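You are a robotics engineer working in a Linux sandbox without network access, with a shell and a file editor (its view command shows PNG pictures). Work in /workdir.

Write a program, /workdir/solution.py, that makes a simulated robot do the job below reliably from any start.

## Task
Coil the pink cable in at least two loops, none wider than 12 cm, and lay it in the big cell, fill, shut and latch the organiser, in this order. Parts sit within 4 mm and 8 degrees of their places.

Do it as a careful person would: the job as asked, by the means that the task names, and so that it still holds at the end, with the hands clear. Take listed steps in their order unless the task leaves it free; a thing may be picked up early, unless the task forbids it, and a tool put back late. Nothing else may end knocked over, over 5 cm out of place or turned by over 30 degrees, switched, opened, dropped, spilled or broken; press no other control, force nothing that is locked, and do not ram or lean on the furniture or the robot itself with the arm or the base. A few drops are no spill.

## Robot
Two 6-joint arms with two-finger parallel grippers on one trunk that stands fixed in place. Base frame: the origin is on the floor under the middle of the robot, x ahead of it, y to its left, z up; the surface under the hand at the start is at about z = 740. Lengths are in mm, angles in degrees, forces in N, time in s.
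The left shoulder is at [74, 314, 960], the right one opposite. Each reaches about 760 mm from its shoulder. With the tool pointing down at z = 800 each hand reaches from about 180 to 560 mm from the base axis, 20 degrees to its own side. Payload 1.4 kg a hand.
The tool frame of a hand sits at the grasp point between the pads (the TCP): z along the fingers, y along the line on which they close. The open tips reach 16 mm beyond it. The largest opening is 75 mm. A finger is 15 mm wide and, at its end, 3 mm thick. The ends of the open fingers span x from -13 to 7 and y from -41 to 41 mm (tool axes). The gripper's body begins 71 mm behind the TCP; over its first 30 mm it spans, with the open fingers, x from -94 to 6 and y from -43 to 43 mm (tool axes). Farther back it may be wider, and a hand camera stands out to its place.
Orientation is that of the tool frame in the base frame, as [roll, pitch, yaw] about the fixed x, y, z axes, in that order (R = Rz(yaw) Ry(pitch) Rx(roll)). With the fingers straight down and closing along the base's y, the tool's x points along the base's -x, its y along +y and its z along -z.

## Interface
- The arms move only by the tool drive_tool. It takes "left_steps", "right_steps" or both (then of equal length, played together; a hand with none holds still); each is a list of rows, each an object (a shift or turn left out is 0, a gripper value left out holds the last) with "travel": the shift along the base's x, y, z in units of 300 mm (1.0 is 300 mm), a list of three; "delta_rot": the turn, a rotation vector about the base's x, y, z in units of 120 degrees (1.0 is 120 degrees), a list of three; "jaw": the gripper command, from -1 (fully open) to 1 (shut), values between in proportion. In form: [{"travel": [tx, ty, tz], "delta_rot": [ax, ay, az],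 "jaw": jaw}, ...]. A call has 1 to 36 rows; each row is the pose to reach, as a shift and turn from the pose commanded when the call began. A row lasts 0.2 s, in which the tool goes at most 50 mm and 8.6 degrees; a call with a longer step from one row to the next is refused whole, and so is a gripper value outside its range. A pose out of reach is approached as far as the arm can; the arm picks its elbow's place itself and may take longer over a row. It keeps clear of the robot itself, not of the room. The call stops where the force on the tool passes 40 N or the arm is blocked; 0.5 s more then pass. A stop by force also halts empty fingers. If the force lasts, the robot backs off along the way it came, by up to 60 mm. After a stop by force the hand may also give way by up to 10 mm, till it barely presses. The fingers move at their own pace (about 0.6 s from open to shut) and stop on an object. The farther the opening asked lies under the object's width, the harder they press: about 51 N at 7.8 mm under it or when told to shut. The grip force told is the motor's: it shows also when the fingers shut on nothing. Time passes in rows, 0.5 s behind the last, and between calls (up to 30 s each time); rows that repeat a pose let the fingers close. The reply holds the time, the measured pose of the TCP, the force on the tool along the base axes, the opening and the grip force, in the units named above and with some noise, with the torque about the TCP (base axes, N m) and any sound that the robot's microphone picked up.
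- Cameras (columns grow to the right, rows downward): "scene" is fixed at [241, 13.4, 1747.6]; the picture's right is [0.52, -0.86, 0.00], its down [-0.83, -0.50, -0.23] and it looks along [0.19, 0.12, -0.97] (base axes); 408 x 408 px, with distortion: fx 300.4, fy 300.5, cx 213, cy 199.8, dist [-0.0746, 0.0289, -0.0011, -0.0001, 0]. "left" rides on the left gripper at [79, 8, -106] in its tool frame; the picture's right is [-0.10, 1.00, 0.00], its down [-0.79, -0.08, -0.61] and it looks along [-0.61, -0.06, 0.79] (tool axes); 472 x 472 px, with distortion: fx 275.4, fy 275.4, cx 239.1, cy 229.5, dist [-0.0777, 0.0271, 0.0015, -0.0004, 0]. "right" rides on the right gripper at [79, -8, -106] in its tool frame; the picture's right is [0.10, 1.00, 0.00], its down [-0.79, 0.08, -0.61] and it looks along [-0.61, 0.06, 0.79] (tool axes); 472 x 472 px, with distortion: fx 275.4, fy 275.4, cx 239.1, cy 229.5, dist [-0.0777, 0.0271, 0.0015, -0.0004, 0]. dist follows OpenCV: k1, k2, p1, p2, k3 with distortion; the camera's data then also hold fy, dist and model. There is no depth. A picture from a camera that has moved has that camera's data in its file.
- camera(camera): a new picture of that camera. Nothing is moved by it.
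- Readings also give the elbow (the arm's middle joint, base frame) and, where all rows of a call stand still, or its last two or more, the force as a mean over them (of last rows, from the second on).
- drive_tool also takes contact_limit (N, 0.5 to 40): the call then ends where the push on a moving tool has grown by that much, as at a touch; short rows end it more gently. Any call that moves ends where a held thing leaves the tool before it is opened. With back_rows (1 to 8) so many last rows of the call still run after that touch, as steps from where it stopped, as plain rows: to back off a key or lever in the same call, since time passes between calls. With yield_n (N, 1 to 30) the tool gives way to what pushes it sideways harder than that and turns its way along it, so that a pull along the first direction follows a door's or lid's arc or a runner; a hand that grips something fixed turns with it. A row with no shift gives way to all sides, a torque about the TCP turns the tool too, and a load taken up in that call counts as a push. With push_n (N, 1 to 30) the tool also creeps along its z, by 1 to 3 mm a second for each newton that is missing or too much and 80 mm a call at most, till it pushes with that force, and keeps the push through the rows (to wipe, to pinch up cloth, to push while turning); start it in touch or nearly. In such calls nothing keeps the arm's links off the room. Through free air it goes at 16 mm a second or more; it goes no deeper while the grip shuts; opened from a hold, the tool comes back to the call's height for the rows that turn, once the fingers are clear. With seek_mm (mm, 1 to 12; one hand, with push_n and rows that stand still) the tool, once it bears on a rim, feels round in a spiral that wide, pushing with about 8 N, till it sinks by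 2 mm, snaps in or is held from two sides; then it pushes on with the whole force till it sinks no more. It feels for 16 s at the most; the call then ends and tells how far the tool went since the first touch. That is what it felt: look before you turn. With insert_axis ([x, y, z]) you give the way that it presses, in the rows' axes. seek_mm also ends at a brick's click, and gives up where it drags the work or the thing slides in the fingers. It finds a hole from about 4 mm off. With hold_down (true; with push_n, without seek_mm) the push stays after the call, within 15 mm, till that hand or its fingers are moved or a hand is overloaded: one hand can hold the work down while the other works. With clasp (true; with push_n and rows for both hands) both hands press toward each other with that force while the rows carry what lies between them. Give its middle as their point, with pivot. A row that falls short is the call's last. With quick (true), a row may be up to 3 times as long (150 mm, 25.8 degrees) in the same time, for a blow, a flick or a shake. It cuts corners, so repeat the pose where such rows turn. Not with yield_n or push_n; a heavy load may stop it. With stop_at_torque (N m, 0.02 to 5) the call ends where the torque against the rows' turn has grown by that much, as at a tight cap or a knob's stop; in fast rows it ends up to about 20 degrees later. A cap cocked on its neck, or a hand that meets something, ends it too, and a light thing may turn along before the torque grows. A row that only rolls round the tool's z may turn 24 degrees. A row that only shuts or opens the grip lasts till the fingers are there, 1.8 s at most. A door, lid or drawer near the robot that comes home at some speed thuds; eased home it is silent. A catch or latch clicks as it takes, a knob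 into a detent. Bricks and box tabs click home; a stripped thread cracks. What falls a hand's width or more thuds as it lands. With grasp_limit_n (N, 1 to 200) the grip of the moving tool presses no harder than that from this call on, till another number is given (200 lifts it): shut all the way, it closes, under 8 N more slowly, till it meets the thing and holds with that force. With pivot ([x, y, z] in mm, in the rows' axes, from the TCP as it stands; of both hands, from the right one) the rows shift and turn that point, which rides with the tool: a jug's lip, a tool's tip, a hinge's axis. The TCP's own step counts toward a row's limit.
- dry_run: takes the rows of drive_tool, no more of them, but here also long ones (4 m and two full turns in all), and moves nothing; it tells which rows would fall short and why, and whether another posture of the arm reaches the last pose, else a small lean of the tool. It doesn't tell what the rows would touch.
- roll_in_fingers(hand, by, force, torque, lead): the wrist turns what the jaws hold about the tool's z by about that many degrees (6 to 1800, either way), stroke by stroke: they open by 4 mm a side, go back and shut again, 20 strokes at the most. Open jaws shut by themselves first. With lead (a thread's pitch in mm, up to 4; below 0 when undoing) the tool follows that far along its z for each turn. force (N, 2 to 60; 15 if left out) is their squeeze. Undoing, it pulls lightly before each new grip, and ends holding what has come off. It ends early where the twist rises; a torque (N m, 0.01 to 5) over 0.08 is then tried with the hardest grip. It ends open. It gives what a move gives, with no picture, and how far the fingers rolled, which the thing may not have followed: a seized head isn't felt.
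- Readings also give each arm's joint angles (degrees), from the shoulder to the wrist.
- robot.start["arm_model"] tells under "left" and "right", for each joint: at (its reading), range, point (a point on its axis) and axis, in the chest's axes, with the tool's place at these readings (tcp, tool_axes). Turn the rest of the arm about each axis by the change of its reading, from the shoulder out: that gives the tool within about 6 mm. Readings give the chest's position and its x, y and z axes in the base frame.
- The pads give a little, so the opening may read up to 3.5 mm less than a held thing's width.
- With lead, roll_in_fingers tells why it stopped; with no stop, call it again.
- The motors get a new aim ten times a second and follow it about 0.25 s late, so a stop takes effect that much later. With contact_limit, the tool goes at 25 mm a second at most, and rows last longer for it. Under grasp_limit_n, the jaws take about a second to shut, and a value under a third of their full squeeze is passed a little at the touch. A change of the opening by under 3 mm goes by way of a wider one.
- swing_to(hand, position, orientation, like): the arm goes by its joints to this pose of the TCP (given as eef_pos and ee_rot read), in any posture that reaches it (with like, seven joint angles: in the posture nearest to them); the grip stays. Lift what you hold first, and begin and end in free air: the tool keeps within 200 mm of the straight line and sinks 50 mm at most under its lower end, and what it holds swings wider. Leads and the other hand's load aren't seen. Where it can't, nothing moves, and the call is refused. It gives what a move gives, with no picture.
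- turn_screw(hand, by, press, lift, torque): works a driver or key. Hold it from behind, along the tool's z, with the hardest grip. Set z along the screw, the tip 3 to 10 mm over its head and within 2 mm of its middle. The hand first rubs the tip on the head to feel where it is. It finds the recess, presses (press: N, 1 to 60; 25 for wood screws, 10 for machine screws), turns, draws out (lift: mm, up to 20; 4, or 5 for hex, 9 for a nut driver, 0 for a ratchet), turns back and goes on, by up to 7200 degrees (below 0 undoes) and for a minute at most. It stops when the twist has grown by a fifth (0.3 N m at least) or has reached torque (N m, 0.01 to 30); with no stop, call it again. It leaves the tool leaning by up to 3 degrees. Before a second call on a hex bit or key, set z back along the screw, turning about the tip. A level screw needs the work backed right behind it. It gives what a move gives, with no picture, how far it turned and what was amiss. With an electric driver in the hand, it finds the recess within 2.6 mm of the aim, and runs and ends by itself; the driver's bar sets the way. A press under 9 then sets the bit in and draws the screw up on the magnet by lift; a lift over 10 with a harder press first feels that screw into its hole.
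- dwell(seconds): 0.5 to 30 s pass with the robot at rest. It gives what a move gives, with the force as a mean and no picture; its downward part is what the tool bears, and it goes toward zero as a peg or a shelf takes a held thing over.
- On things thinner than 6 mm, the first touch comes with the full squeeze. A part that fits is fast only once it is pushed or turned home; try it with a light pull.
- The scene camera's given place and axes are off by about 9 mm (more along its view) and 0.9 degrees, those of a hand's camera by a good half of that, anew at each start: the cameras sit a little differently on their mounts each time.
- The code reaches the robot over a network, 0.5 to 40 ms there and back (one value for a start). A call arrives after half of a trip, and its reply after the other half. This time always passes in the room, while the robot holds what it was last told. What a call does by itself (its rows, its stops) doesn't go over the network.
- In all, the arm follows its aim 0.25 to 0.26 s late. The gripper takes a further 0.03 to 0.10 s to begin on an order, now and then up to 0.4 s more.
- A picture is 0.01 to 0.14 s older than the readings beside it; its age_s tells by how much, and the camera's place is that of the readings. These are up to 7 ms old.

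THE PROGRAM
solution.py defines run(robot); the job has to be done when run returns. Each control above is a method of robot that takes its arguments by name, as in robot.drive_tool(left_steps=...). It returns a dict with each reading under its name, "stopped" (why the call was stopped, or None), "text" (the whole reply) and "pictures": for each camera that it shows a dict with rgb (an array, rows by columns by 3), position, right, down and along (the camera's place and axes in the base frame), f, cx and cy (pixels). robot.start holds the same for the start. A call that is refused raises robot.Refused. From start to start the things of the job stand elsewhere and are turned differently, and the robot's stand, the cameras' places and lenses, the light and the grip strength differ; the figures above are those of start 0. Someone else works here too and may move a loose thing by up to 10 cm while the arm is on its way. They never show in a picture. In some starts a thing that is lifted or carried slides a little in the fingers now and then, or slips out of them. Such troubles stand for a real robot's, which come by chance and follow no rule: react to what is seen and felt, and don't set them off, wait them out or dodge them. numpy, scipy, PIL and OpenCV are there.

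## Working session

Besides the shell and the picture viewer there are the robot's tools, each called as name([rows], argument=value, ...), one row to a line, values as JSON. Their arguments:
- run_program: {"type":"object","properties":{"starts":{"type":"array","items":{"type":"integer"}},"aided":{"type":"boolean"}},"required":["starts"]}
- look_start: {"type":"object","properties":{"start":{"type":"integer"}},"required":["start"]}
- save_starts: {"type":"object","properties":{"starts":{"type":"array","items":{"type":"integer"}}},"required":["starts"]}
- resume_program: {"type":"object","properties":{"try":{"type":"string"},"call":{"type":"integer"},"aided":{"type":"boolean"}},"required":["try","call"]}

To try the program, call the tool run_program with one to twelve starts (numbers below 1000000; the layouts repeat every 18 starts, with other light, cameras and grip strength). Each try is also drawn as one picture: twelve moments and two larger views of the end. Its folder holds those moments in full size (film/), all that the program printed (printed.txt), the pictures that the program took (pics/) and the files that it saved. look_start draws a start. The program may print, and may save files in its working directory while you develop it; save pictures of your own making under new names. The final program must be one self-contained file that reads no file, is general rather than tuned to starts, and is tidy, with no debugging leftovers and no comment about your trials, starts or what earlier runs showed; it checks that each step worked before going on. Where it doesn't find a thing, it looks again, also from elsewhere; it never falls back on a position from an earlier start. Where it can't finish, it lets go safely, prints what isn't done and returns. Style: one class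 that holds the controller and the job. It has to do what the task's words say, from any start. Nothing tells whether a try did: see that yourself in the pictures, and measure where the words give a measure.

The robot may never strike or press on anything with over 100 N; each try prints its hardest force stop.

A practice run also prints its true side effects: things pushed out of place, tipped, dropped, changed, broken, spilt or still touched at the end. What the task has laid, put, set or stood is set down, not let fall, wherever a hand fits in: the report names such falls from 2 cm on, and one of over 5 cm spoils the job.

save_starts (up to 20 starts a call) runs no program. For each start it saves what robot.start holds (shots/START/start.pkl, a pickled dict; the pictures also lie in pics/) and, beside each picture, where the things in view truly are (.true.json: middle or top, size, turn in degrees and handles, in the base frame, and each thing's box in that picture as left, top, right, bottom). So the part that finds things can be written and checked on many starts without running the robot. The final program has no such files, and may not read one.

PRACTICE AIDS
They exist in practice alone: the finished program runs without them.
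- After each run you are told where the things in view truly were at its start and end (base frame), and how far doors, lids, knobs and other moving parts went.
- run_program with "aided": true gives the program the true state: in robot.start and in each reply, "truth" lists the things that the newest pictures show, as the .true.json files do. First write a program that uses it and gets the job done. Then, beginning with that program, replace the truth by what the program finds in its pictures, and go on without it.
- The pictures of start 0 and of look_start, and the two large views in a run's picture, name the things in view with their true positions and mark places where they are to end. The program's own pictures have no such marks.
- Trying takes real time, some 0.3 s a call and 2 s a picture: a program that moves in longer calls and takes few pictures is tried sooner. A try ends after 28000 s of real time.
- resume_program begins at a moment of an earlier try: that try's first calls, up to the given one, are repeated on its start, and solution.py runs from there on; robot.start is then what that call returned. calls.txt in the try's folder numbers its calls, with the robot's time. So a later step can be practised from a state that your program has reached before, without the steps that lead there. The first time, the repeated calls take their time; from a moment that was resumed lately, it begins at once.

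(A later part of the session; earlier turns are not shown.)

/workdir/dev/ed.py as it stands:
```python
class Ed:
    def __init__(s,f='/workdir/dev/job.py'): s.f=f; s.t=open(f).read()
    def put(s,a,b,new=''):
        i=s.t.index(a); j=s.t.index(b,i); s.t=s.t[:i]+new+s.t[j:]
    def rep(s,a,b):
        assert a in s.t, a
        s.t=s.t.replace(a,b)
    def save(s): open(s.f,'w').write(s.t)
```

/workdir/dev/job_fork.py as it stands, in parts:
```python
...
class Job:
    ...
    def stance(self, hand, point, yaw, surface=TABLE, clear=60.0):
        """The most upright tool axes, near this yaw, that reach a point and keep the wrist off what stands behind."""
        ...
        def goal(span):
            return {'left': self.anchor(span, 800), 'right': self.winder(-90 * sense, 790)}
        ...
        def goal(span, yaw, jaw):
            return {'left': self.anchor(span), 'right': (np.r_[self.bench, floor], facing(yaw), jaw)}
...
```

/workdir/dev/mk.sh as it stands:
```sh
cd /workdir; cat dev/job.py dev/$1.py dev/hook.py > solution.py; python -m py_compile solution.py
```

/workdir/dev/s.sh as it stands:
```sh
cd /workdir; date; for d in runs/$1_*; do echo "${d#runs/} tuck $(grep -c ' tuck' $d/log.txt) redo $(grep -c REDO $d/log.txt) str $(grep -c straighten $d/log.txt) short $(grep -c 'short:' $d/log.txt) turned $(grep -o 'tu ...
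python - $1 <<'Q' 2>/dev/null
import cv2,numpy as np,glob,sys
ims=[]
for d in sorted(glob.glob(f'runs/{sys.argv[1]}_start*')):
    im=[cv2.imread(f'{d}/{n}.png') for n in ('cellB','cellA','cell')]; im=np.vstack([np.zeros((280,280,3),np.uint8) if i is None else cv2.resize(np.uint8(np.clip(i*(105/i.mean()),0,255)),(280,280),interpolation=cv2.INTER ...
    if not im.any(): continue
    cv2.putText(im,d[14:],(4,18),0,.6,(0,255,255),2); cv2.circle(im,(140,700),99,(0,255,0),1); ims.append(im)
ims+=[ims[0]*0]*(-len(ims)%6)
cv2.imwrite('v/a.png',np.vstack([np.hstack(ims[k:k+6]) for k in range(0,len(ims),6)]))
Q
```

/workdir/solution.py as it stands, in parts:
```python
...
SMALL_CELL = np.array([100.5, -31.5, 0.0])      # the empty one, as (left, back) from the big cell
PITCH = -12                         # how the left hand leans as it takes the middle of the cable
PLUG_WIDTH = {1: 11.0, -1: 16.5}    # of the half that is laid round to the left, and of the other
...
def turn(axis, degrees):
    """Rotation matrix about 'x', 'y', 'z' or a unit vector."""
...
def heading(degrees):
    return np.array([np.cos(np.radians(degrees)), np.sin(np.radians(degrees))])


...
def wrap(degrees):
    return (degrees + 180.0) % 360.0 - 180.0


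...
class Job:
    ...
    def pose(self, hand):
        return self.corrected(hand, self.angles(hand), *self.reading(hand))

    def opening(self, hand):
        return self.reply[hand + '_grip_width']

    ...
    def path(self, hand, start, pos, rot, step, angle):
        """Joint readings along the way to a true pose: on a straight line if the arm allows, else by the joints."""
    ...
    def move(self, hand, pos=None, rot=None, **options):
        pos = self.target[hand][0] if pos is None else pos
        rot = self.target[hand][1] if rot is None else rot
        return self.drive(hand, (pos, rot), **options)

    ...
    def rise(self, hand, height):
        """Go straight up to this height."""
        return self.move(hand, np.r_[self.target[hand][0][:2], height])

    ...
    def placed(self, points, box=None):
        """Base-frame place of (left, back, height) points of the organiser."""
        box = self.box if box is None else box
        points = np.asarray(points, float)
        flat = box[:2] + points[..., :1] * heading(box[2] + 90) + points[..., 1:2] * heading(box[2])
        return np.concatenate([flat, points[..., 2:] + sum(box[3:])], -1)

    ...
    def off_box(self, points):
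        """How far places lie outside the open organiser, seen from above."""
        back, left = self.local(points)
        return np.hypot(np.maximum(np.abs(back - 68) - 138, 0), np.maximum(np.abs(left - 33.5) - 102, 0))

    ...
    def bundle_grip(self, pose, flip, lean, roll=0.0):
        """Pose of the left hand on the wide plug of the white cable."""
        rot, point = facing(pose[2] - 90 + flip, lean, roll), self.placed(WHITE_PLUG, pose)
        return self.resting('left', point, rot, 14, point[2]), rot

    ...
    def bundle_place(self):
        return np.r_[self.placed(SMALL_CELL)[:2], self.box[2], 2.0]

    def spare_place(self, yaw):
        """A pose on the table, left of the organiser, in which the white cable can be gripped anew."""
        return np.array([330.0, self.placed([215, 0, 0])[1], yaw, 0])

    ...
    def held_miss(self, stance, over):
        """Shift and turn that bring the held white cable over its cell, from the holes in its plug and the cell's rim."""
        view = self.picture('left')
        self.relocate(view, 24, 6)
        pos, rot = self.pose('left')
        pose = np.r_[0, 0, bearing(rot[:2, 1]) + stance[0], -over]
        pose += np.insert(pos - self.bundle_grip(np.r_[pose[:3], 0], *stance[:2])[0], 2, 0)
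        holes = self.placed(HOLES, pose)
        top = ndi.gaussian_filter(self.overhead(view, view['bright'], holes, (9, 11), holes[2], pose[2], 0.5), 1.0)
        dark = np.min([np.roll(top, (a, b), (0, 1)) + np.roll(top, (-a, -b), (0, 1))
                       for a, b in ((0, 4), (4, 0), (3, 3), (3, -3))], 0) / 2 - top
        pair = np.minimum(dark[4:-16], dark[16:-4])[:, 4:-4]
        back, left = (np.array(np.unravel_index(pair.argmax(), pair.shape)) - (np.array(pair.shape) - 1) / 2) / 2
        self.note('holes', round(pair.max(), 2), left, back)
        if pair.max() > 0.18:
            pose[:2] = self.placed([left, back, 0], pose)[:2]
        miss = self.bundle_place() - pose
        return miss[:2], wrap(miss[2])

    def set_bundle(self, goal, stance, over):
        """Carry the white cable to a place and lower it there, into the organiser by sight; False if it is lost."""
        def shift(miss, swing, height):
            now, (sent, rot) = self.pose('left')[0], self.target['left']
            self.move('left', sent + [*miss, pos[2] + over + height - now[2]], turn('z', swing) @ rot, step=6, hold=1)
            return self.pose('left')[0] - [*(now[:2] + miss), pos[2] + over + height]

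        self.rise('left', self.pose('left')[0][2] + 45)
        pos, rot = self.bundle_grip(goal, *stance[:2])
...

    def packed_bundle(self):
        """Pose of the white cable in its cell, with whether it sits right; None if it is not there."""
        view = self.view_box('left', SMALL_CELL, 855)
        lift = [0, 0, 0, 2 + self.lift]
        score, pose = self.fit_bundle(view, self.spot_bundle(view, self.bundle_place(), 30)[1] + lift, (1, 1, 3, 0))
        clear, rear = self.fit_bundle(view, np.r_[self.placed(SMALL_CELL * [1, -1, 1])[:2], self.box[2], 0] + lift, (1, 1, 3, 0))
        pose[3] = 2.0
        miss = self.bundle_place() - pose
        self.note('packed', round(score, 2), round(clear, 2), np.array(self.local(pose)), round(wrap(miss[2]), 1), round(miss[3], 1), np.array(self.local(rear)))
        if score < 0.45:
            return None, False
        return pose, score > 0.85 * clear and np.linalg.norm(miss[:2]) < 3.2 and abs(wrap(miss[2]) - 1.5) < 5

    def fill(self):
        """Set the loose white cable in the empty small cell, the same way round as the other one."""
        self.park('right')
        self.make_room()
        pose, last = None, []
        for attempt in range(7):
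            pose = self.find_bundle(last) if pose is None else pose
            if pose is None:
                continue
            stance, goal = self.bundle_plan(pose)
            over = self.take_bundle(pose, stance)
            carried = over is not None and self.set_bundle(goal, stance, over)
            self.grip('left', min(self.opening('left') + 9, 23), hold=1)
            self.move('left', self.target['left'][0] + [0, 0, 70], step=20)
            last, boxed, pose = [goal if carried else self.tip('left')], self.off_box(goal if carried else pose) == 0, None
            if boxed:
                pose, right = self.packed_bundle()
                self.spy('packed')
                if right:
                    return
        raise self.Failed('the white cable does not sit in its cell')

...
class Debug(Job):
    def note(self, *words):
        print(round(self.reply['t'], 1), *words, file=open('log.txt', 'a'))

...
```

```bash
cd /workdir; cat > v/e9.py <<'EOF'
import sys; sys.path.insert(0, 'dev')
from ed import Ed
e = Ed()
e.rep("""        miss = self.bundle_place() - pose
        return miss[:2], wrap(miss[2])
""", """        return self.placed(SMALL_CELL + RELEASE)[:2] - pose[:2], wrap(self.box[2] - pose[2])
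""")
e.rep("PITCH = -12 ", "RELEASE = np.array([-1.1, 1.5, 0.0])            # makes up for how the white cable shifts as it is let go\nPITCH = -12 ")
e.put("    def set_bundle(", "    def packed_bundle(", '''    def shift_bundle(self, miss, swing, height):
        """Shift and turn the held white cable, and bring the hand to a height; gives how far the hand ends from that."""
        now, (sent, rot) = self.pose('left')[0], self.target['left']
        self.move('left', sent + [*miss, height - now[2]], turn('z', swing) @ rot, step=6, hold=1)
        return self.pose('left')[0] - [*(now[:2] + miss), height]

    def centre_bundle(self, stance, over, heights):
        """Bring the held white cable to the middle of its cell by sight, and down onto its floor."""
        floor = self.bundle_grip(self.bundle_place(), *stance[:2])[0][2] + over
        for height in heights:
            miss, swing = self.held_miss(stance, over)
            self.shift_bundle(np.clip(miss, -4, 4), np.clip(swing, -4, 4), floor + height)
            self.note('centre', miss, round(swing, 1))
        return self.opening('left') > 11

    def set_bundle(self, goal, stance, over):
        """Carry the white cable to a place and lower it there, into the organiser by sight; False if it is lost."""
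        self.rise('left', self.pose('left')[0][2] + 45)
        pos, rot = self.bundle_grip(goal, *stance[:2])
        floor = pos[2] + over
        self.move('left', pos + [0, 0, 48], rot, step=25, angle=6)
        if self.opening('left') < 11:
            return False
        self.move('left', pos + [0, 0, 40], step=15, hold=1)
        if self.off_box(goal) > 0:
            self.shift_bundle([0, 0], 0, floor - 3)
            return self.opening('left') > 11
        for aside in (0, 3, -3):
            miss, swing = self.held_miss(stance, over)
            rest = self.shift_bundle(miss + aside * heading(self.box[2]), swing, floor + 33)
            for height in (26, 8):
                rest = self.shift_bundle(-rest[:2], 0, floor + height)
            self.note('down', aside, miss, round(swing, 1), rest)
            if self.opening('left') < 11:
                return False
            if rest[2] < 12:
                return self.centre_bundle(stance, over, (2, -2))
            self.move('left', self.target['left'][0] + [0, 0, 38], step=15, hold=1)
        return self.set_bundle(self.spare_place(self.box[2]), stance, over)

''')
e.rep("""            carried = over is not None and self.set_bundle(goal, stance, over)
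""", """            seated = np.linalg.norm((pose - goal)[:2]) < 6 and abs(wrap(pose[2] - goal[2])) < 14 and attempt % 3
            carried = over is not None and (self.centre_bundle(stance, over, (3, 2, -2)) if seated else self.set_bundle(goal, stance, over))
""")
e.rep("np.linalg.norm(miss[:2]) < 3.2", "np.linalg.norm(miss[:2]) < 3.3")
e.rep("""        pose, last = None, []
        for attempt in range(7):""", """        pose, last = None, []
        for attempt in range(10):""")
e.save()
EOF
python v/e9.py; sh dev/mk.sh t_f; python dev/names.py solution.py | tail -5
```

```text
unused lay turned
unused test robot
undefined run RESUME
no attr {'__dict__', 'heard'}
unused defs {'__init__', 'snap', 'raw', 'VARIANT'}
```

run_program(starts=[90,91,92,93,96,97,99,100,101,102,105,107], aided=true)

```text
start 90: the program ran to its end; ended at 599 s after 451 calls; force stops 0; side effects: none; picture: runs/074_start90/film.png
truly, at the start (base frame, mm): pink cable middle [443.0, -170.0, 742.0]; big cell top [400.0, 95.0, 742.0], turned -81.0 degrees; guest cable organiser middle [393.0, 128.0, 753.0], turned -81.0 degrees; strapped white cable middle [416.0, 199.0, 752.0], turned -81.0 degrees; strapped white cable middle [454.0, 375.0, 750.0], turned -124.0 degrees; wide pink plug middle [600.0, -126.0, 744.0], turned -85.0 degrees; organiser lid middle [524.0, 148.0, 751.0], turned to 188.4 degrees (shut 0.0, open 200.0); small pink plug middle [605.0, -185.0, 743.0], turned -85.0 degrees
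truly, at the end (base frame, mm): pink cable middle [445.0, 46.0, 748.0]; big cell top [445.0, 54.0, 742.0], turned -87.0 degrees; guest cable organiser middle [441.0, 88.0, 753.0], turned -87.0 degrees; strapped white cable middle [468.0, 156.0, 752.0], turned -86.0 degrees; strapped white cable middle [406.0, 153.0, 752.0], turned -85.0 degrees; left organiser latch middle [374.0, 140.0, 764.0], turned to 0.0 degrees (shut 0.0, open 110.0); organiser lid middle [443.0, 88.0, 773.0], turned to -0.0 degrees (shut 0.0, open 200.0)
truly, parts that move: organiser lid turns from 0 (shut) to 200 (open) degrees: 188.4 at the start, -0 to 188.4 on the way, -0 at the end; left organiser latch turns from 0 (shut) to 110 (open) degrees: 88 at the start, -0 to 88.5 on the way, 0 at the end; right organiser latch turns from 0 (shut) to 110 (open) degrees: 88 at the start, -0 to 88.5 on the way, 0 at the end

start 91: the program ran to its end; ended at 616 s after 482 calls; force stops 0; side effects: none; picture: runs/074_start91/film.png
truly, at the start (base frame, mm): pink cable middle [320.0, -256.0, 742.0]; big cell top [299.0, 6.0, 742.0], turned -104.0 degrees; guest cable organiser middle [305.0, 39.0, 753.0], turned -104.0 degrees; strapped white cable middle [353.0, 96.0, 752.0], turned -104.0 degrees; strapped white cable middle [335.0, 234.0, 750.0], turned -178.0 degrees; wide pink plug middle [483.0, -261.0, 744.0], turned -102.0 degrees; small pink plug middle [470.0, -319.0, 743.0], turned -102.0 degrees; organiser lid middle [433.0, 7.0, 751.0], turned to 188.4 degrees (shut 0.0, open 200.0); leaflet middle [631.0, -44.0, 873.0], turned -94.0 degrees
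truly, at the end (base frame, mm): pink cable middle [332.0, -51.0, 750.0]; big cell top [332.0, -43.0, 742.0], turned -105.0 degrees; guest cable organiser middle [339.0, -11.0, 753.0], turned -105.0 degrees; strapped white cable middle [387.0, 46.0, 752.0], turned -105.0 degrees; strapped white cable middle [326.0, 63.0, 752.0], turned -102.0 degrees; left organiser latch middle [291.0, 60.0, 764.0], turned to 0.0 degrees (shut 0.0, open 110.0); wide pink plug middle [290.0, -63.0, 746.0], turned 70.0 degrees; right organiser latch middle [262.0, -48.0, 764.0], turned to 0.0 degrees (shut 0.0, open 110.0)
truly, parts that move: organiser lid turns from 0 (shut) to 200 (open) degrees: 188.4 at the start, -0 to 188.4 on the way, -0 at the end; left organiser latch turns from 0 (shut) to 110 (open) degrees: 88 at the start, 0 to 110 on the way, 0 at the end; right organiser latch turns from 0 (shut) to 110 (open) degrees: 88 at the start, -0 to 88.6 on the way, 0 at the end

start 92: the program ran to its end; ended at 554 s after 411 calls; force stops 0; side effects: none; picture: runs/074_start92/film.png
truly, at the start (base frame, mm): pink cable middle [352.0, -336.0, 742.0]; big cell top [382.0, 11.0, 742.0], turned -81.0 degrees; guest cable organiser middle [375.0, 43.0, 753.0], turned -81.0 degrees; strapped white cable middle [397.0, 115.0, 752.0], turned -81.0 degrees; strapped white cable middle [335.0, 274.0, 750.0], turned -89.0 degrees; wide pink plug middle [490.0, -249.0, 744.0], turned -68.0 degrees; organiser lid middle [505.0, 65.0, 751.0], turned to 188.4 degrees (shut 0.0, open 200.0); small pink plug middle [512.0, -305.0, 743.0], turned -68.0 degrees; leaflet middle [709.0, -5.0, 873.0], turned -105.0 degrees
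truly, at the end (base frame, mm): pink cable middle [381.0, 12.0, 748.0]; big cell top [384.0, 13.0, 742.0], turned -84.0 degrees; guest cable organiser middle [379.0, 46.0, 753.0], turned -84.0 degrees; strapped white cable middle [404.0, 116.0, 752.0], turned -84.0 degrees; strapped white cable middle [341.0, 110.0, 752.0], turned -84.0 degrees; left organiser latch middle [310.0, 96.0, 764.0], turned to 0.0 degrees (shut 0.0, open 110.0); wide pink plug middle [348.0, -47.0, 753.0], turned 99.0 degrees; organiser lid middle [381.0, 47.0, 773.0], turned to -0.0 degrees (shut 0.0, open 200.0)
truly, parts that move: organiser lid turns from 0 (shut) to 200 (open) degrees: 188.4 at the start, -0 to 188.7 on the way, -0 at the end; left organiser latch turns from 0 (shut) to 110 (open) degrees: 88 at the start, -0 to 88.5 on the way, 0 at the end; right organiser latch turns from 0 (shut) to 110 (open) degrees: 88 at the start, 0 to 88.5 on the way, 0 at the end

start 93: the program ran to its end; ended at 610 s after 451 calls; force stops 0; side effects: none; picture: runs/074_start93/film.png
truly, at the start (base frame, mm): pink cable middle [344.0, -246.0, 742.0]; big cell top [265.0, 21.0, 742.0], turned -114.0 degrees; guest cable organiser middle [277.0, 52.0, 753.0], turned -114.0 degrees; strapped white cable middle [335.0, 100.0, 752.0], turned -114.0 degrees; strapped white cable middle [334.0, 297.0, 750.0], turned -69.0 degrees; organiser lid middle [398.0, -2.0, 751.0], turned to 188.4 degrees (shut 0.0, open 200.0); wide pink plug middle [473.0, -145.0, 744.0], turned -63.0 degrees; small pink plug middle [500.0, -199.0, 743.0], turned -63.0 degrees; leaflet middle [677.0, 85.0, 873.0], turned -100.0 degrees
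truly, at the end (base frame, mm): pink cable middle [349.0, -29.0, 749.0]; big cell top [347.0, -21.0, 742.0], turned -112.0 degrees; guest cable organiser middle [358.0, 11.0, 753.0], turned -112.0 degrees; strapped white cable middle [412.0, 60.0, 752.0], turned -112.0 degrees; strapped white cable middle [354.0, 84.0, 752.0], turned -111.0 degrees; left organiser latch middle [320.0, 87.0, 764.0], turned to 0.0 degrees (shut 0.0, open 110.0); wide pink plug middle [373.0, -55.0, 755.0], turned -31.0 degrees
truly, parts that move: organiser lid turns from 0 (shut) to 200 (open) degrees: 188.4 at the start, -0 to 188.4 on the way, -0 at the end; right organiser latch turns from 0 (shut) to 110 (open) degrees: 88 at the start, 0 to 88.7 on the way, 0 at the end; left organiser latch turns from 0 (shut) to 110 (open) degrees: 88 at the start, 0 to 110 on the way, 0 at the end

start 96: the program ran to its end; ended at 597 s after 459 calls; force stops 0; side effects: none; picture: runs/074_start96/film.png
truly, at the start (base frame, mm): pink cable middle [392.0, -352.0, 742.0]; big cell top [322.0, -91.0, 742.0], turned -100.0 degrees; guest cable organiser middle [327.0, -58.0, 753.0], turned -100.0 degrees; strapped white cable middle [371.0, 2.0, 752.0], turned -100.0 degrees; strapped white cable middle [527.0, 115.0, 750.0], turned 58.0 degrees; organiser lid middle [457.0, -82.0, 751.0], turned to 188.4 degrees (shut 0.0, open 200.0); wide pink plug middle [545.0, -359.0, 744.0], turned -122.0 degrees; small pink plug middle [513.0, -410.0, 743.0], turned -122.0 degrees
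truly, at the end (base frame, mm): pink cable middle [338.0, -114.0, 748.0]; big cell top [335.0, -107.0, 742.0], turned -106.0 degrees; guest cable organiser middle [342.0, -75.0, 753.0], turned -106.0 degrees; strapped white cable middle [391.0, -17.0, 752.0], turned -105.0 degrees; strapped white cable middle [334.0, -1.0, 752.0], turned -106.0 degrees; wide pink plug middle [321.0, -141.0, 747.0], turned 115.0 degrees; right organiser latch middle [265.0, -110.0, 764.0], turned to 0.0 degrees (shut 0.0, open 110.0); organiser lid middle [344.0, -75.0, 773.0], turned to -0.0 degrees (shut 0.0, open 200.0); small pink plug middle [397.0, -81.0, 745.0], turned -39.0 degrees
truly, parts that move: organiser lid turns from 0 (shut) to 200 (open) degrees: 188.4 at the start, -0 to 188.4 on the way, -0 at the end; left organiser latch turns from 0 (shut) to 110 (open) degrees: 88 at the start, -0 to 88.5 on the way, 0 at the end; right organiser latch turns from 0 (shut) to 110 (open) degrees: 88 at the start, 0 to 88.5 on the way, 0 at the end

start 97: the program ran to its end; ended at 608 s after 456 calls; force stops 0; side effects: none; picture: runs/074_start97/film.png
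truly, at the start (base frame, mm): pink cable middle [304.0, -326.0, 742.0]; big cell top [289.0, 10.0, 742.0], turned -118.0 degrees; guest cable organiser middle [303.0, 40.0, 753.0], turned -118.0 degrees; strapped white cable middle [364.0, 83.0, 752.0], turned -118.0 degrees; strapped white cable middle [271.0, 245.0, 750.0], turned -178.0 degrees; wide pink plug middle [431.0, -223.0, 744.0], turned -62.0 degrees; right organiser latch middle [458.0, -106.0, 743.0], turned to 88.0 degrees (shut 0.0, open 110.0); organiser lid middle [420.0, -22.0, 751.0], turned to 188.4 degrees (shut 0.0, open 200.0); small pink plug middle [459.0, -276.0, 743.0], turned -62.0 degrees; leaflet middle [670.0, 129.0, 873.0], turned -79.0 degrees
truly, at the end (base frame, mm): pink cable middle [292.0, 4.0, 750.0]; big cell top [295.0, 6.0, 742.0], turned -129.0 degrees; guest cable organiser middle [315.0, 33.0, 753.0], turned -129.0 degrees; strapped white cable middle [381.0, 66.0, 752.0], turned -128.0 degrees; strapped white cable middle [331.0, 104.0, 752.0], turned -129.0 degrees; left organiser latch middle [299.0, 117.0, 764.0], turned to 0.0 degrees (shut 0.0, open 110.0); wide pink plug middle [300.0, -57.0, 752.0], turned 115.0 degrees
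truly, parts that move: right organiser latch turns from 0 (shut) to 110 (open) degrees: 88 at the start, -0 to 88.6 on the way, 0 at the end; organiser lid turns from 0 (shut) to 200 (open) degrees: 188.4 at the start, -0 to 188.5 on the way, -0 at the end; left organiser latch turns from 0 (shut) to 110 (open) degrees: 88 at the start, 0 to 88.5 on the way, 0 at the end

start 99: the program ran to its end; ended at 615 s after 451 calls; force stops 0; side effects: none; picture: runs/074_start99/film.png
truly, at the start (base frame, mm): pink cable middle [311.0, -261.0, 742.0]; big cell top [240.0, 100.0, 742.0], turned -124.0 degrees; guest cable organiser middle [258.0, 129.0, 753.0], turned -124.0 degrees; strapped white cable middle [323.0, 165.0, 752.0], turned -124.0 degrees; strapped white cable middle [355.0, 325.0, 750.0], turned 33.0 degrees; organiser lid middle [367.0, 55.0, 751.0], turned to 188.4 degrees (shut 0.0, open 200.0); right organiser latch middle [396.0, -33.0, 743.0], turned to 88.0 degrees (shut 0.0, open 110.0); wide pink plug middle [451.0, -177.0, 744.0], turned -70.0 degrees; leaflet middle [689.0, 100.0, 873.0], turned -90.0 degrees
truly, at the end (base frame, mm): pink cable middle [302.0, 65.0, 751.0]; big cell top [306.0, 73.0, 742.0], turned -128.0 degrees; guest cable organiser middle [325.0, 101.0, 753.0], turned -128.0 degrees; strapped white cable middle [391.0, 134.0, 752.0], turned -127.0 degrees; strapped white cable middle [340.0, 171.0, 752.0], turned -127.0 degrees; left organiser latch middle [308.0, 184.0, 764.0], turned to 0.0 degrees (shut 0.0, open 110.0); organiser lid middle [326.0, 99.0, 773.0], turned to -0.0 degrees (shut 0.0, open 200.0); small pink plug middle [340.0, 113.0, 748.0], turned 0.0 degrees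; right organiser latch middle [238.0, 97.0, 764.0], turned to 16.0 degrees (shut 0.0, open 110.0); wide pink plug middle [268.0, 56.0, 751.0], turned 71.0 degrees
truly, parts that move: organiser lid turns from 0 (shut) to 200 (open) degrees: 188.4 at the start, -0 to 190.2 on the way, -0 at the end; right organiser latch turns from 0 (shut) to 110 (open) degrees: 88 at the start, 11.1 to 88.8 on the way, 16 at the end; left organiser latch turns from 0 (shut) to 110 (open) degrees: 88 at the start, -0 to 88.5 on the way, 0 at the end

start 100: the program ran to its end; ended at 699 s after 589 calls; force stops 0; side effects: none; picture: runs/074_start100/film.png
truly, at the start (base frame, mm): pink cable middle [365.0, -256.0, 742.0]; big cell top [355.0, 145.0, 742.0], turned -67.0 degrees; guest cable organiser middle [340.0, 175.0, 753.0], turned -67.0 degrees; strapped white cable middle [345.0, 250.0, 752.0], turned -67.0 degrees; strapped white cable middle [280.0, 367.0, 750.0], turned 134.0 degrees; organiser lid middle [462.0, 226.0, 751.0], turned to 188.4 degrees (shut 0.0, open 200.0); wide pink plug middle [511.0, -184.0, 744.0], turned -74.0 degrees; small pink plug middle [527.0, -242.0, 743.0], turned -75.0 degrees
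truly, at the end (base frame, mm): pink cable middle [353.0, 128.0, 752.0]; big cell top [353.0, 126.0, 742.0], turned -79.0 degrees; guest cable organiser middle [345.0, 158.0, 753.0], turned -79.0 degrees; strapped white cable middle [366.0, 230.0, 752.0], turned -79.0 degrees; strapped white cable middle [280.0, 367.0, 750.0], turned 134.0 degrees; small pink plug middle [399.0, 161.0, 748.0], turned -25.0 degrees; left organiser latch middle [536.0, 253.0, 743.0], turned to 88.5 degrees (shut 0.0, open 110.0); organiser lid middle [475.0, 184.0, 751.0], turned to 188.4 degrees (shut 0.0, open 200.0); wide pink plug middle [343.0, 65.0, 752.0], turned 79.0 degrees
truly, parts that move: organiser lid turns from 0 (shut) to 200 (open) degrees: 188.4 at the start, 186.4 to 189.7 on the way, 188.4 at the end; left organiser latch turns from 0 (shut) to 110 (open) degrees: 88 at the start, 88 to 88.5 on the way, 88.5 at the end; right organiser latch turns from 0 (shut) to 110 (open) degrees: 88 at the start, 88 to 88.5 on the way, 88.5 at the end
Stopped: the white cable does not sit in its cell. Not done: put the white cable in its cell; shut the lid; close the left latch; close the right latch.

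start 101: the program ran to its end; ended at 622 s after 460 calls; force stops 0; side effects: none; picture: runs/074_start101/film.png
truly, at the start (base frame, mm): pink cable middle [318.0, -271.0, 742.0]; big cell top [419.0, -26.0, 742.0], turned -69.0 degrees; guest cable organiser middle [405.0, 4.0, 753.0], turned -69.0 degrees; strapped white cable middle [413.0, 79.0, 752.0], turned -69.0 degrees; strapped white cable middle [382.0, 204.0, 750.0], turned -165.0 degrees; wide pink plug middle [417.0, -241.0, 744.0], turned -120.0 degrees; small pink plug middle [387.0, -293.0, 743.0], turned -120.0 degrees; organiser lid middle [529.0, 51.0, 751.0], turned to 188.4 degrees (shut 0.0, open 200.0); leaflet middle [721.0, -126.0, 873.0], turned -91.0 degrees
truly, at the end (base frame, mm): pink cable middle [414.0, -38.0, 748.0]; big cell top [409.0, -26.0, 742.0], turned -77.0 degrees; guest cable organiser middle [400.0, 6.0, 753.0], turned -77.0 degrees; strapped white cable middle [416.0, 78.0, 752.0], turned -77.0 degrees; strapped white cable middle [353.0, 64.0, 752.0], turned -75.0 degrees; wide pink plug middle [387.0, -90.0, 754.0], turned 107.0 degrees; left organiser latch middle [325.0, 46.0, 764.0], turned to 0.0 degrees (shut 0.0, open 110.0); right organiser latch middle [350.0, -63.0, 764.0], turned to 0.0 degrees (shut 0.0, open 110.0)
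truly, parts that move: organiser lid turns from 0 (shut) to 200 (open) degrees: 188.4 at the start, -0 to 189.7 on the way, -0 at the end; left organiser latch turns from 0 (shut) to 110 (open) degrees: 88 at the start, -0 to 88.6 on the way, 0 at the end; right organiser latch turns from 0 (shut) to 110 (open) degrees: 88 at the start, -0 to 93.7 on the way, 0 at the end

start 102: the program ran to its end; ended at 781 s after 583 calls; force stops 0; side effects: none; picture: runs/074_start102/film.png
truly, at the start (base frame, mm): pink cable middle [331.0, -89.0, 742.0]; big cell top [292.0, 122.0, 742.0], turned -55.0 degrees; guest cable organiser middle [271.0, 149.0, 753.0], turned -55.0 degrees; strapped white cable middle [261.0, 223.0, 752.0], turned -55.0 degrees; strapped white cable middle [278.0, 376.0, 750.0], turned -138.0 degrees; organiser lid middle [380.0, 224.0, 751.0], turned to 188.4 degrees (shut 0.0, open 200.0); small pink plug middle [487.0, -80.0, 743.0], turned -112.0 degrees; wide pink plug middle [509.0, -24.0, 744.0], turned -112.0 degrees; leaflet middle [663.0, 99.0, 873.0], turned -87.0 degrees
truly, at the end (base frame, mm): pink cable middle [330.0, 110.0, 750.0]; big cell top [331.0, 119.0, 742.0], turned -61.0 degrees; guest cable organiser middle [313.0, 147.0, 753.0], turned -61.0 degrees; strapped white cable middle [310.0, 221.0, 752.0], turned -61.0 degrees; strapped white cable middle [265.0, 315.0, 750.0], turned -135.0 degrees; organiser lid middle [429.0, 211.0, 751.0], turned to 188.4 degrees (shut 0.0, open 200.0); small pink plug middle [357.0, 179.0, 747.0], turned 3.0 degrees; wide pink plug middle [277.0, 113.0, 746.0], turned 47.0 degrees
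truly, parts that move: organiser lid turns from 0 (shut) to 200 (open) degrees: 188.4 at the start, 186 to 188.4 on the way, 188.4 at the end; right organiser latch turns from 0 (shut) to 110 (open) degrees: 88 at the start, 88 to 88.5 on the way, 88.5 at the end; left organiser latch turns from 0 (shut) to 110 (open) degrees: 88 at the start, 88 to 88.3 on the way, 88.3 at the end
Stopped: the pink cable does not lie coiled in the big cell. Not done: coil the pink cable in the big cell; put the white cable in its cell; shut the lid; close the left latch; close the right latch.

start 105: the program ran to its end; ended at 628 s after 476 calls; force stops 0; side effects: none; picture: runs/074_start105/film.png
truly, at the start (base frame, mm): pink cable middle [292.0, -224.0, 742.0]; big cell top [261.0, 31.0, 742.0], turned -111.0 degrees; guest cable organiser middle [271.0, 63.0, 753.0], turned -111.0 degrees; strapped white cable middle [326.0, 114.0, 752.0], turned -111.0 degrees; strapped white cable middle [340.0, 268.0, 750.0], turned -114.0 degrees; wide pink plug middle [454.0, -205.0, 744.0], turned -94.0 degrees; small pink plug middle [450.0, -265.0, 743.0], turned -94.0 degrees; right organiser latch middle [443.0, -62.0, 743.0], turned to 88.0 degrees (shut 0.0, open 110.0); organiser lid middle [394.0, 16.0, 751.0], turned to 188.4 degrees (shut 0.0, open 200.0)
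truly, at the end (base frame, mm): pink cable middle [313.0, -33.0, 748.0]; big cell top [321.0, -26.0, 742.0], turned -115.0 degrees; guest cable organiser middle [333.0, 5.0, 753.0], turned -115.0 degrees; strapped white cable middle [390.0, 54.0, 752.0], turned -114.0 degrees; strapped white cable middle [333.0, 80.0, 752.0], turned -112.0 degrees; left organiser latch middle [298.0, 83.0, 764.0], turned to 0.0 degrees (shut 0.0, open 110.0); wide pink plug middle [333.0, -79.0, 754.0], turned 151.0 degrees
truly, parts that move: right organiser latch turns from 0 (shut) to 110 (open) degrees: 88 at the start, 0 to 88.7 on the way, 0 at the end; organiser lid turns from 0 (shut) to 200 (open) degrees: 188.4 at the start, -0 to 190.6 on the way, -0 at the end; left organiser latch turns from 0 (shut) to 110 (open) degrees: 88 at the start, -0 to 88.5 on the way, 0 at the end

start 107: the program ran to its end; ended at 522 s after 388 calls; force stops 0; side effects: none; picture: runs/074_start107/film.png
truly, at the start (base frame, mm): pink cable middle [342.0, -210.0, 742.0]; big cell top [306.0, 34.0, 742.0], turned -86.0 degrees; guest cable organiser middle [302.0, 67.0, 753.0], turned -86.0 degrees; strapped white cable middle [331.0, 136.0, 752.0], turned -86.0 degrees; strapped white cable middle [389.0, 298.0, 750.0], turned 56.0 degrees; organiser lid middle [434.0, 76.0, 751.0], turned to 188.4 degrees (shut 0.0, open 200.0); small pink plug middle [478.0, -299.0, 743.0], turned -113.0 degrees
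truly, at the end (base frame, mm): pink cable middle [342.0, -14.0, 749.0]; big cell top [331.0, -7.0, 742.0], turned -90.0 degrees; guest cable organiser middle [329.0, 26.0, 753.0], turned -90.0 degrees; strapped white cable middle [361.0, 94.0, 752.0], turned -89.0 degrees; strapped white cable middle [296.0, 92.0, 752.0], turned -89.0 degrees; left organiser latch middle [264.0, 82.0, 764.0], turned to 0.0 degrees (shut 0.0, open 110.0)
truly, parts that move: organiser lid turns from 0 (shut) to 200 (open) degrees: 188.4 at the start, -0 to 188.4 on the way, -0 at the end; left organiser latch turns from 0 (shut) to 110 (open) degrees: 88 at the start, -0 to 88.5 on the way, 0 at the end; right organiser latch turns from 0 (shut) to 110 (open) degrees: 88 at the start, -0 to 88.5 on the way, 0 at the end
```

```bash
cd /workdir; sh dev/s.sh 074
```

```text
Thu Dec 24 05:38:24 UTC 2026
074_start100 tuck 0 redo 0 str 1 short 2 turned 265 274  447.3 696.5 FAILED the white cable does not sit in its cell
074_start101 tuck 1 redo 0 str 0 short 0 turned 260 293  446.0 617.0 DONE
074_start102 tuck 0 redo 0 str 0 short 0 turned 284 259   769.1 FAILED the pink cable does not lie coiled in the big cell
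074_start105 tuck 0 redo 0 str 0 short 0 turned 269 256  470.2 624.8 DONE
074_start107 tuck 0 redo 0 str 0 short 0 turned 266 304  408.0 518.1 DONE
074_start90 tuck 0 redo 0 str 1 short 0 turned 264 263  442.8 594.2 DONE
074_start91 tuck 0 redo 0 str 0 short 0 turned 267 263  423.3 612.3 DONE
074_start92 tuck 0 redo 0 str 0 short 0 turned 267 282  426.5 549.8 DONE
074_start93 tuck 0 redo 0 str 1 short 0 turned 256 306  497.1 606.3 DONE
074_start96 tuck 0 redo 0 str 1 short 0 turned 257 257  438.7 593.4 DONE
074_start97 tuck 0 redo 0 str 1 short 0 turned 231 247  495.6 605.0 DONE
074_start99 tuck 0 redo 0 str 1 short 2 turned 249 237  486.4 611.3 DONE
```

View /workdir/v/a.png

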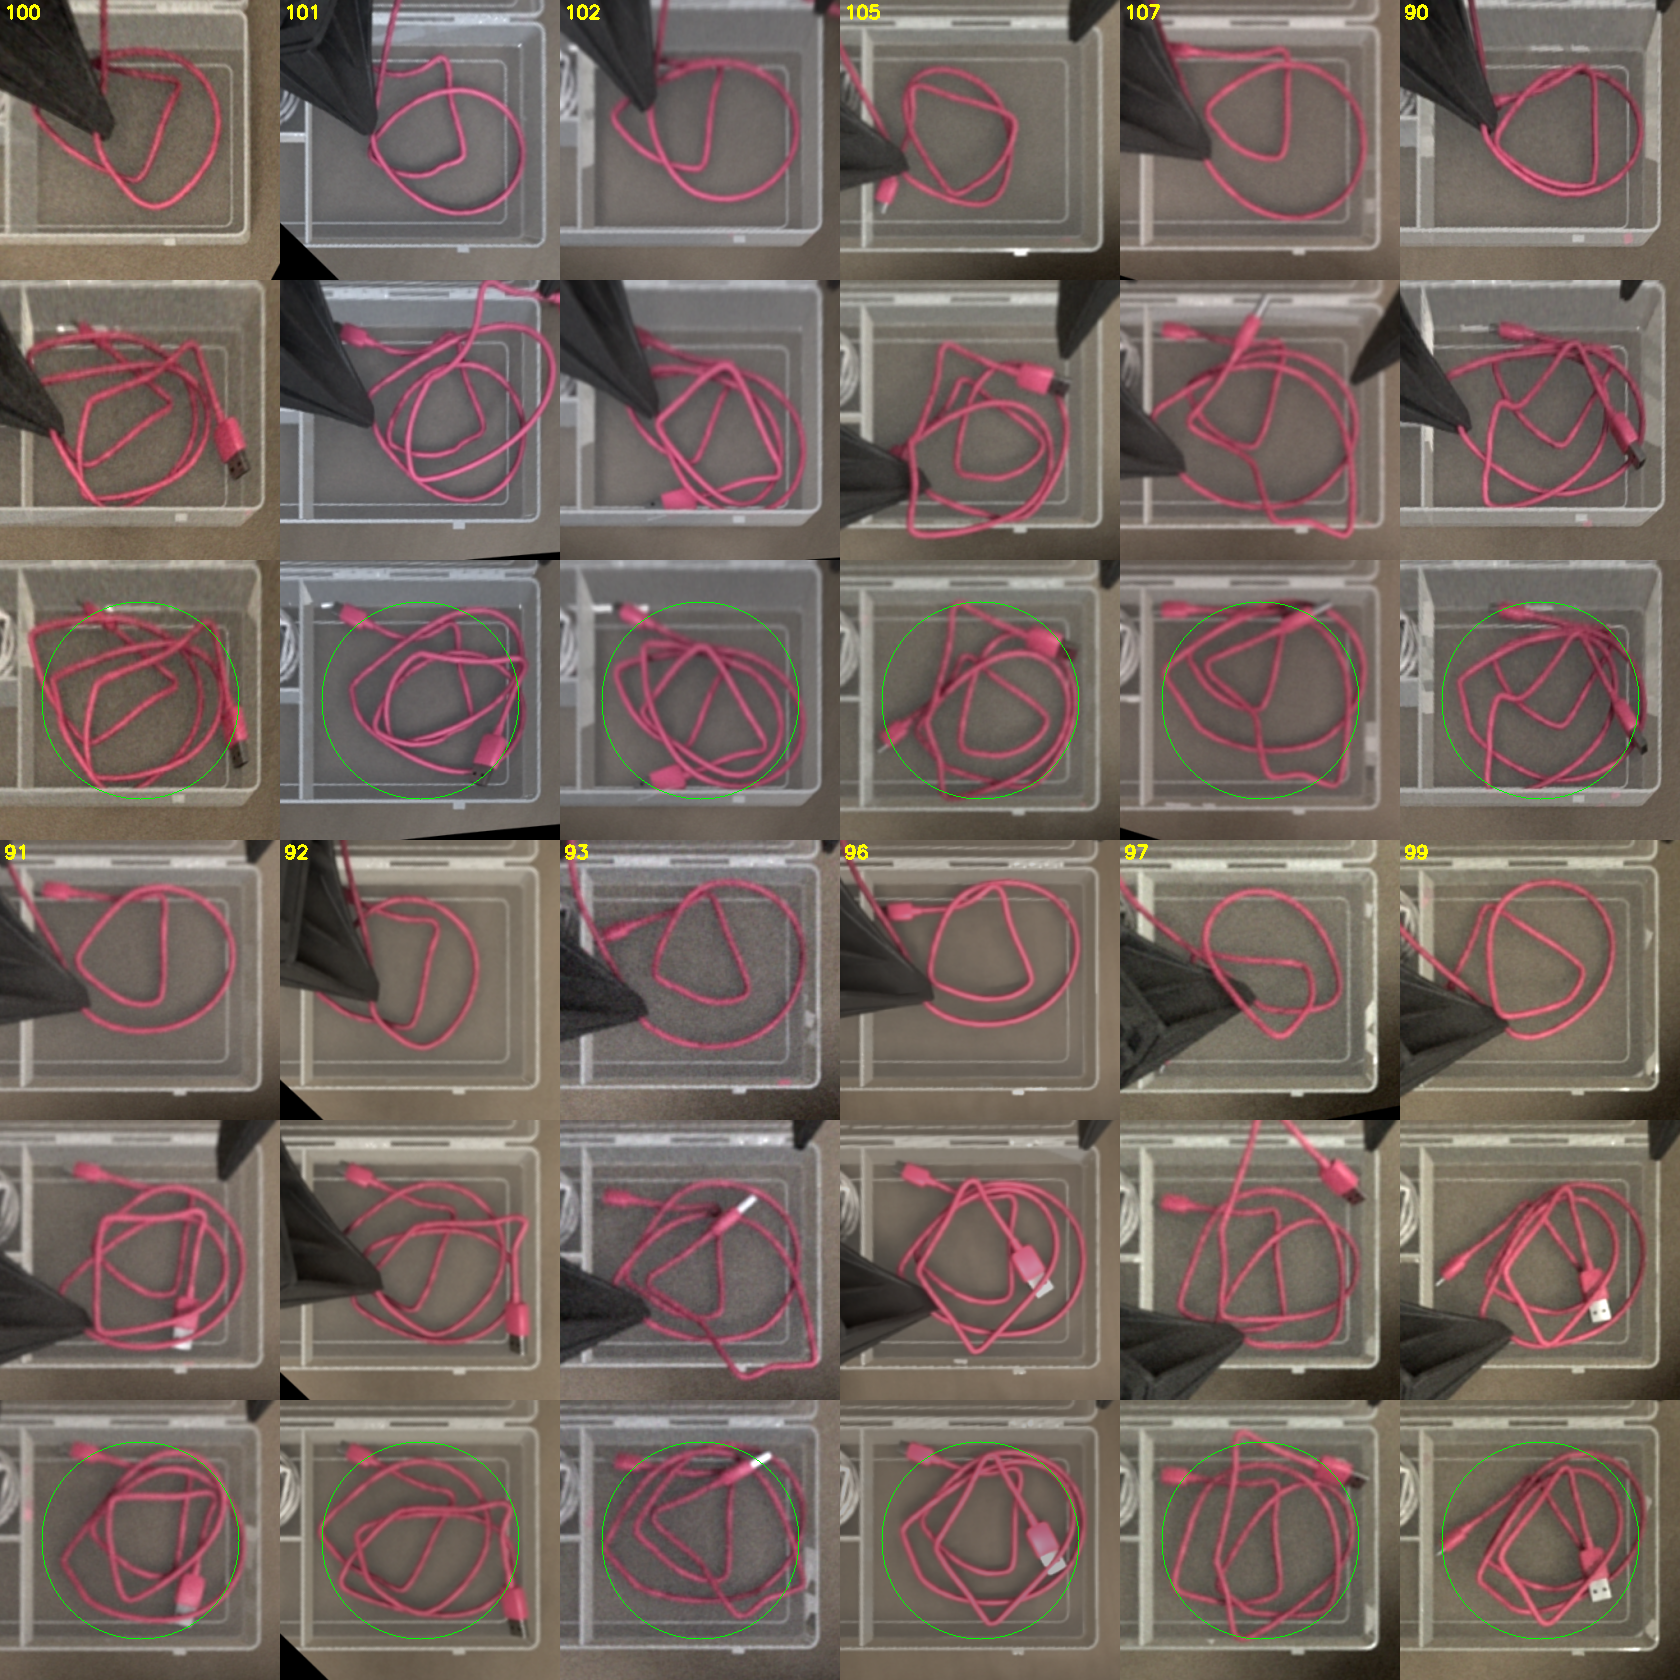

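```bash
cd /workdir; cp dev/job.py dev/job_074.py; echo == 102; awk '/stroke -1/{f=1} f' runs/074_start102/log.txt | grep -v -e 'sweep \[\]' | cut -c1-150 | head -24; echo == 100;  awk '/COILED/{f=1} f' runs/074_start100/log.txt | grep -v -e 'sweep \[\]' | cut -c1-150 | head -24; echo == 99; awk '/ lid /{f=1} f' runs/074_start99/log.txt | cut -c1-150; grep -c -e wipe runs/074*/log.txt | cut -c15- | tr '\n' ' '
```

```text
== 102
572.6 stroke -1 turned 259 can 453
574.8 holds right 14.0 135 1.2 55.8
594.1 relocate 28 219 [-0.3 -0.6  0.2] 0.4
594.1 laid None 0
608.6 relocate 30 239 [ 0.6  0.1 -0.2] -0.3
627.7 wipe right 0.5 180 -8 29 -12 -90 [-1.  1.] [-0. -1.] [-0. -0.] [-0. -2.] [-3.  3.] [-0. -0.] [-1.  1.]
632.4 relocate 30 245 [0.4 0.5 0.1] 0.6
651.5 wipe right 0.5 180 -12 28 -12 -90 [-1.  1.] [ 2. -2.] [0. 0.] [ 2. -3.] [-4.  2.] [-0.  1.] [-1. -0.]
656.1 relocate 29 242 [-0.1 -0.2 -0. ] 0.7
674.8 wipe right 0.5 180 -17 27 -12 -90 [-1.  0.] [ 1. -1.] [-0.  1.] [-1. -0.] [-2.  3.] [-0. -1.] [-1.  0.]
679.5 relocate 30 250 [0.2 0.4 0. ] 0.8
698.4 wipe right 0.5 180 -15 28 -12 -90 [-0. -0.] [ 0. -0.] [-0. -1.] [-1. -1.] [-0.  2.] [-1. -0.] [1. 0.]
703.1 relocate 30 237 [0.1 0.6 0. ] 1.8
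721.5 wipe right 0.5 180 -20 27 -12 -90 [-1.  1.] [ 1. -1.] [ 1. -0.] [-1. -1.] [-1.  1.] [-1. -0.] [-1. -1.]
726.1 relocate 30 237 [-0. -1.  0.] 0.7
744.9 wipe right 0.5 180 -15 28 -12 -90 [-1.  1.] [-0. -0.] [-0.  0.] [-0. -1.] [-3.  3.] [-0. -0.] [-1.  1.]
749.6 relocate 30 245 [ 0.1  0.4 -0.1] 0.7
768.2 wipe right 0.5 180 -20 26 -12 -90 [-1.  1.] [ 1. -2.] [ 1. -1.] [-1. -1.] [-2.  1.] [ 0. -1.] [ 1. -1.]
769.1 FAILED the pink cable does not lie coiled in the big cell
== 100
447.3 COILED {}
449.7 room 0 0
453.2 bundle 0.45 [456.9 200.   90.    0. ]
455.2 bundle 0.43 [457.1 198.2  95.    0. ]
458.6 bundle 0.44 [457.8 201.5  89.5   0. ]
460.6 bundle 0.43 [457.2 198.1  94.5   0. ]
465.2 bundle 0.43 [481.1 222.4 240.    0. ]
467.2 bundle 0.45 [622.7 313.8  97.    0. ]
472.9 bundle 0.45 [456.3 199.9  90.6   0. ]
474.9 bundle 0.44 [459.9 200.3  93.5   0. ]
476.9 bundle 0 None
476.9 bundle 0 None
480.9 bundle 0.44 [457.  200.4  89.5   0. ]
482.9 bundle 0.43 [457.5 198.2  93.4   0. ]
486.4 bundle 0.44 [457.3 200.1  89.    0. ]
488.4 bundle 0.43 [458.  197.9  93.9   0. ]
493.0 bundle 0.45 [478.8 222.9 246.    0. ]
495.0 bundle 0.42 [623.  316.3 111.5   0. ]
500.6 bundle 0.45 [456.4 199.7  90.6   0. ]
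502.6 bundle 0.44 [459.7 200.1  94.    0. ]
504.6 bundle 0 None
504.6 bundle 0 None
508.7 bundle 0.44 [456.6 200.4  90.    0. ]
510.7 bundle 0.43 [457.6 198.1  93.5   0. ]
== 99
531.3 lid [(182, 50), (22, 53), (188.4, 117)]
533.8 room 0 0
549.9 short: 8 ['row 12 (row 12: the arm would meet the other arm; short by 7.0 mm and 1.0 degrees)']
550.6 short: 7 ['row 1 (row 1: the arm would meet the other arm; short by 1.0 mm and 7.0 degrees)']
552.1 relocate 32 270 [-8.   4.  -0.1] 0.3
574.4 SOUND heard: thud
579.8 relocate 34 251 [ 0.6 -1.4 -3.5] 0.6
579.8 lid [(22, 47), (3, 67), (0, 95)]
581.0 relocate 34 272 [ 0.7 -1.1  0.1] -0.3
587.4 SOUND heard: click
587.4 spy down [ 321.  102.  753. -128.] 16.0 -0.0 88.8 [-32.5  99.4   0.    1. ] [ 31.9 101.4   0.    1. ]
588.5 pressed [ 5.3 -3.3 -5.8]
590.5 SOUND heard: click
590.5 spy (67, 7) [ 327.   99.  753. -129.] -0.0 -0.0 88.8 [-32.2  98.6   0.    2. ] [ 31.3 101.2   0.    1. ]
601.7 relocate 28 208 [1.8 0.3 0.1] -0.4
606.3 spy down [ 325.  101.  753. -128.] 0.0 -0.0 36.3 [-31.3  97.8   0.    1. ] [ 31.7 100.    0.    1. ]
607.5 pressed [-1.   0.6 -1.2]
609.0 SOUND heard: click
609.0 spy (67, 7) [ 324.  101.  753. -128.] 0.0 -0.0 11.1 [-31.1  99.2   0.    1. ] [ 32.5 100.7   0.    0. ]
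611.3 SOUND heard: click
611.3 DONE
100/log.txt:0 101/log.txt:0 102/log.txt:7 105/log.txt:1 107/log.txt:1 90/log.txt:0 91/log.txt:0 92/log.txt:0 93/log.txt:1 96/log.txt:0 97/log.txt:0 99/log.txt:0 
```

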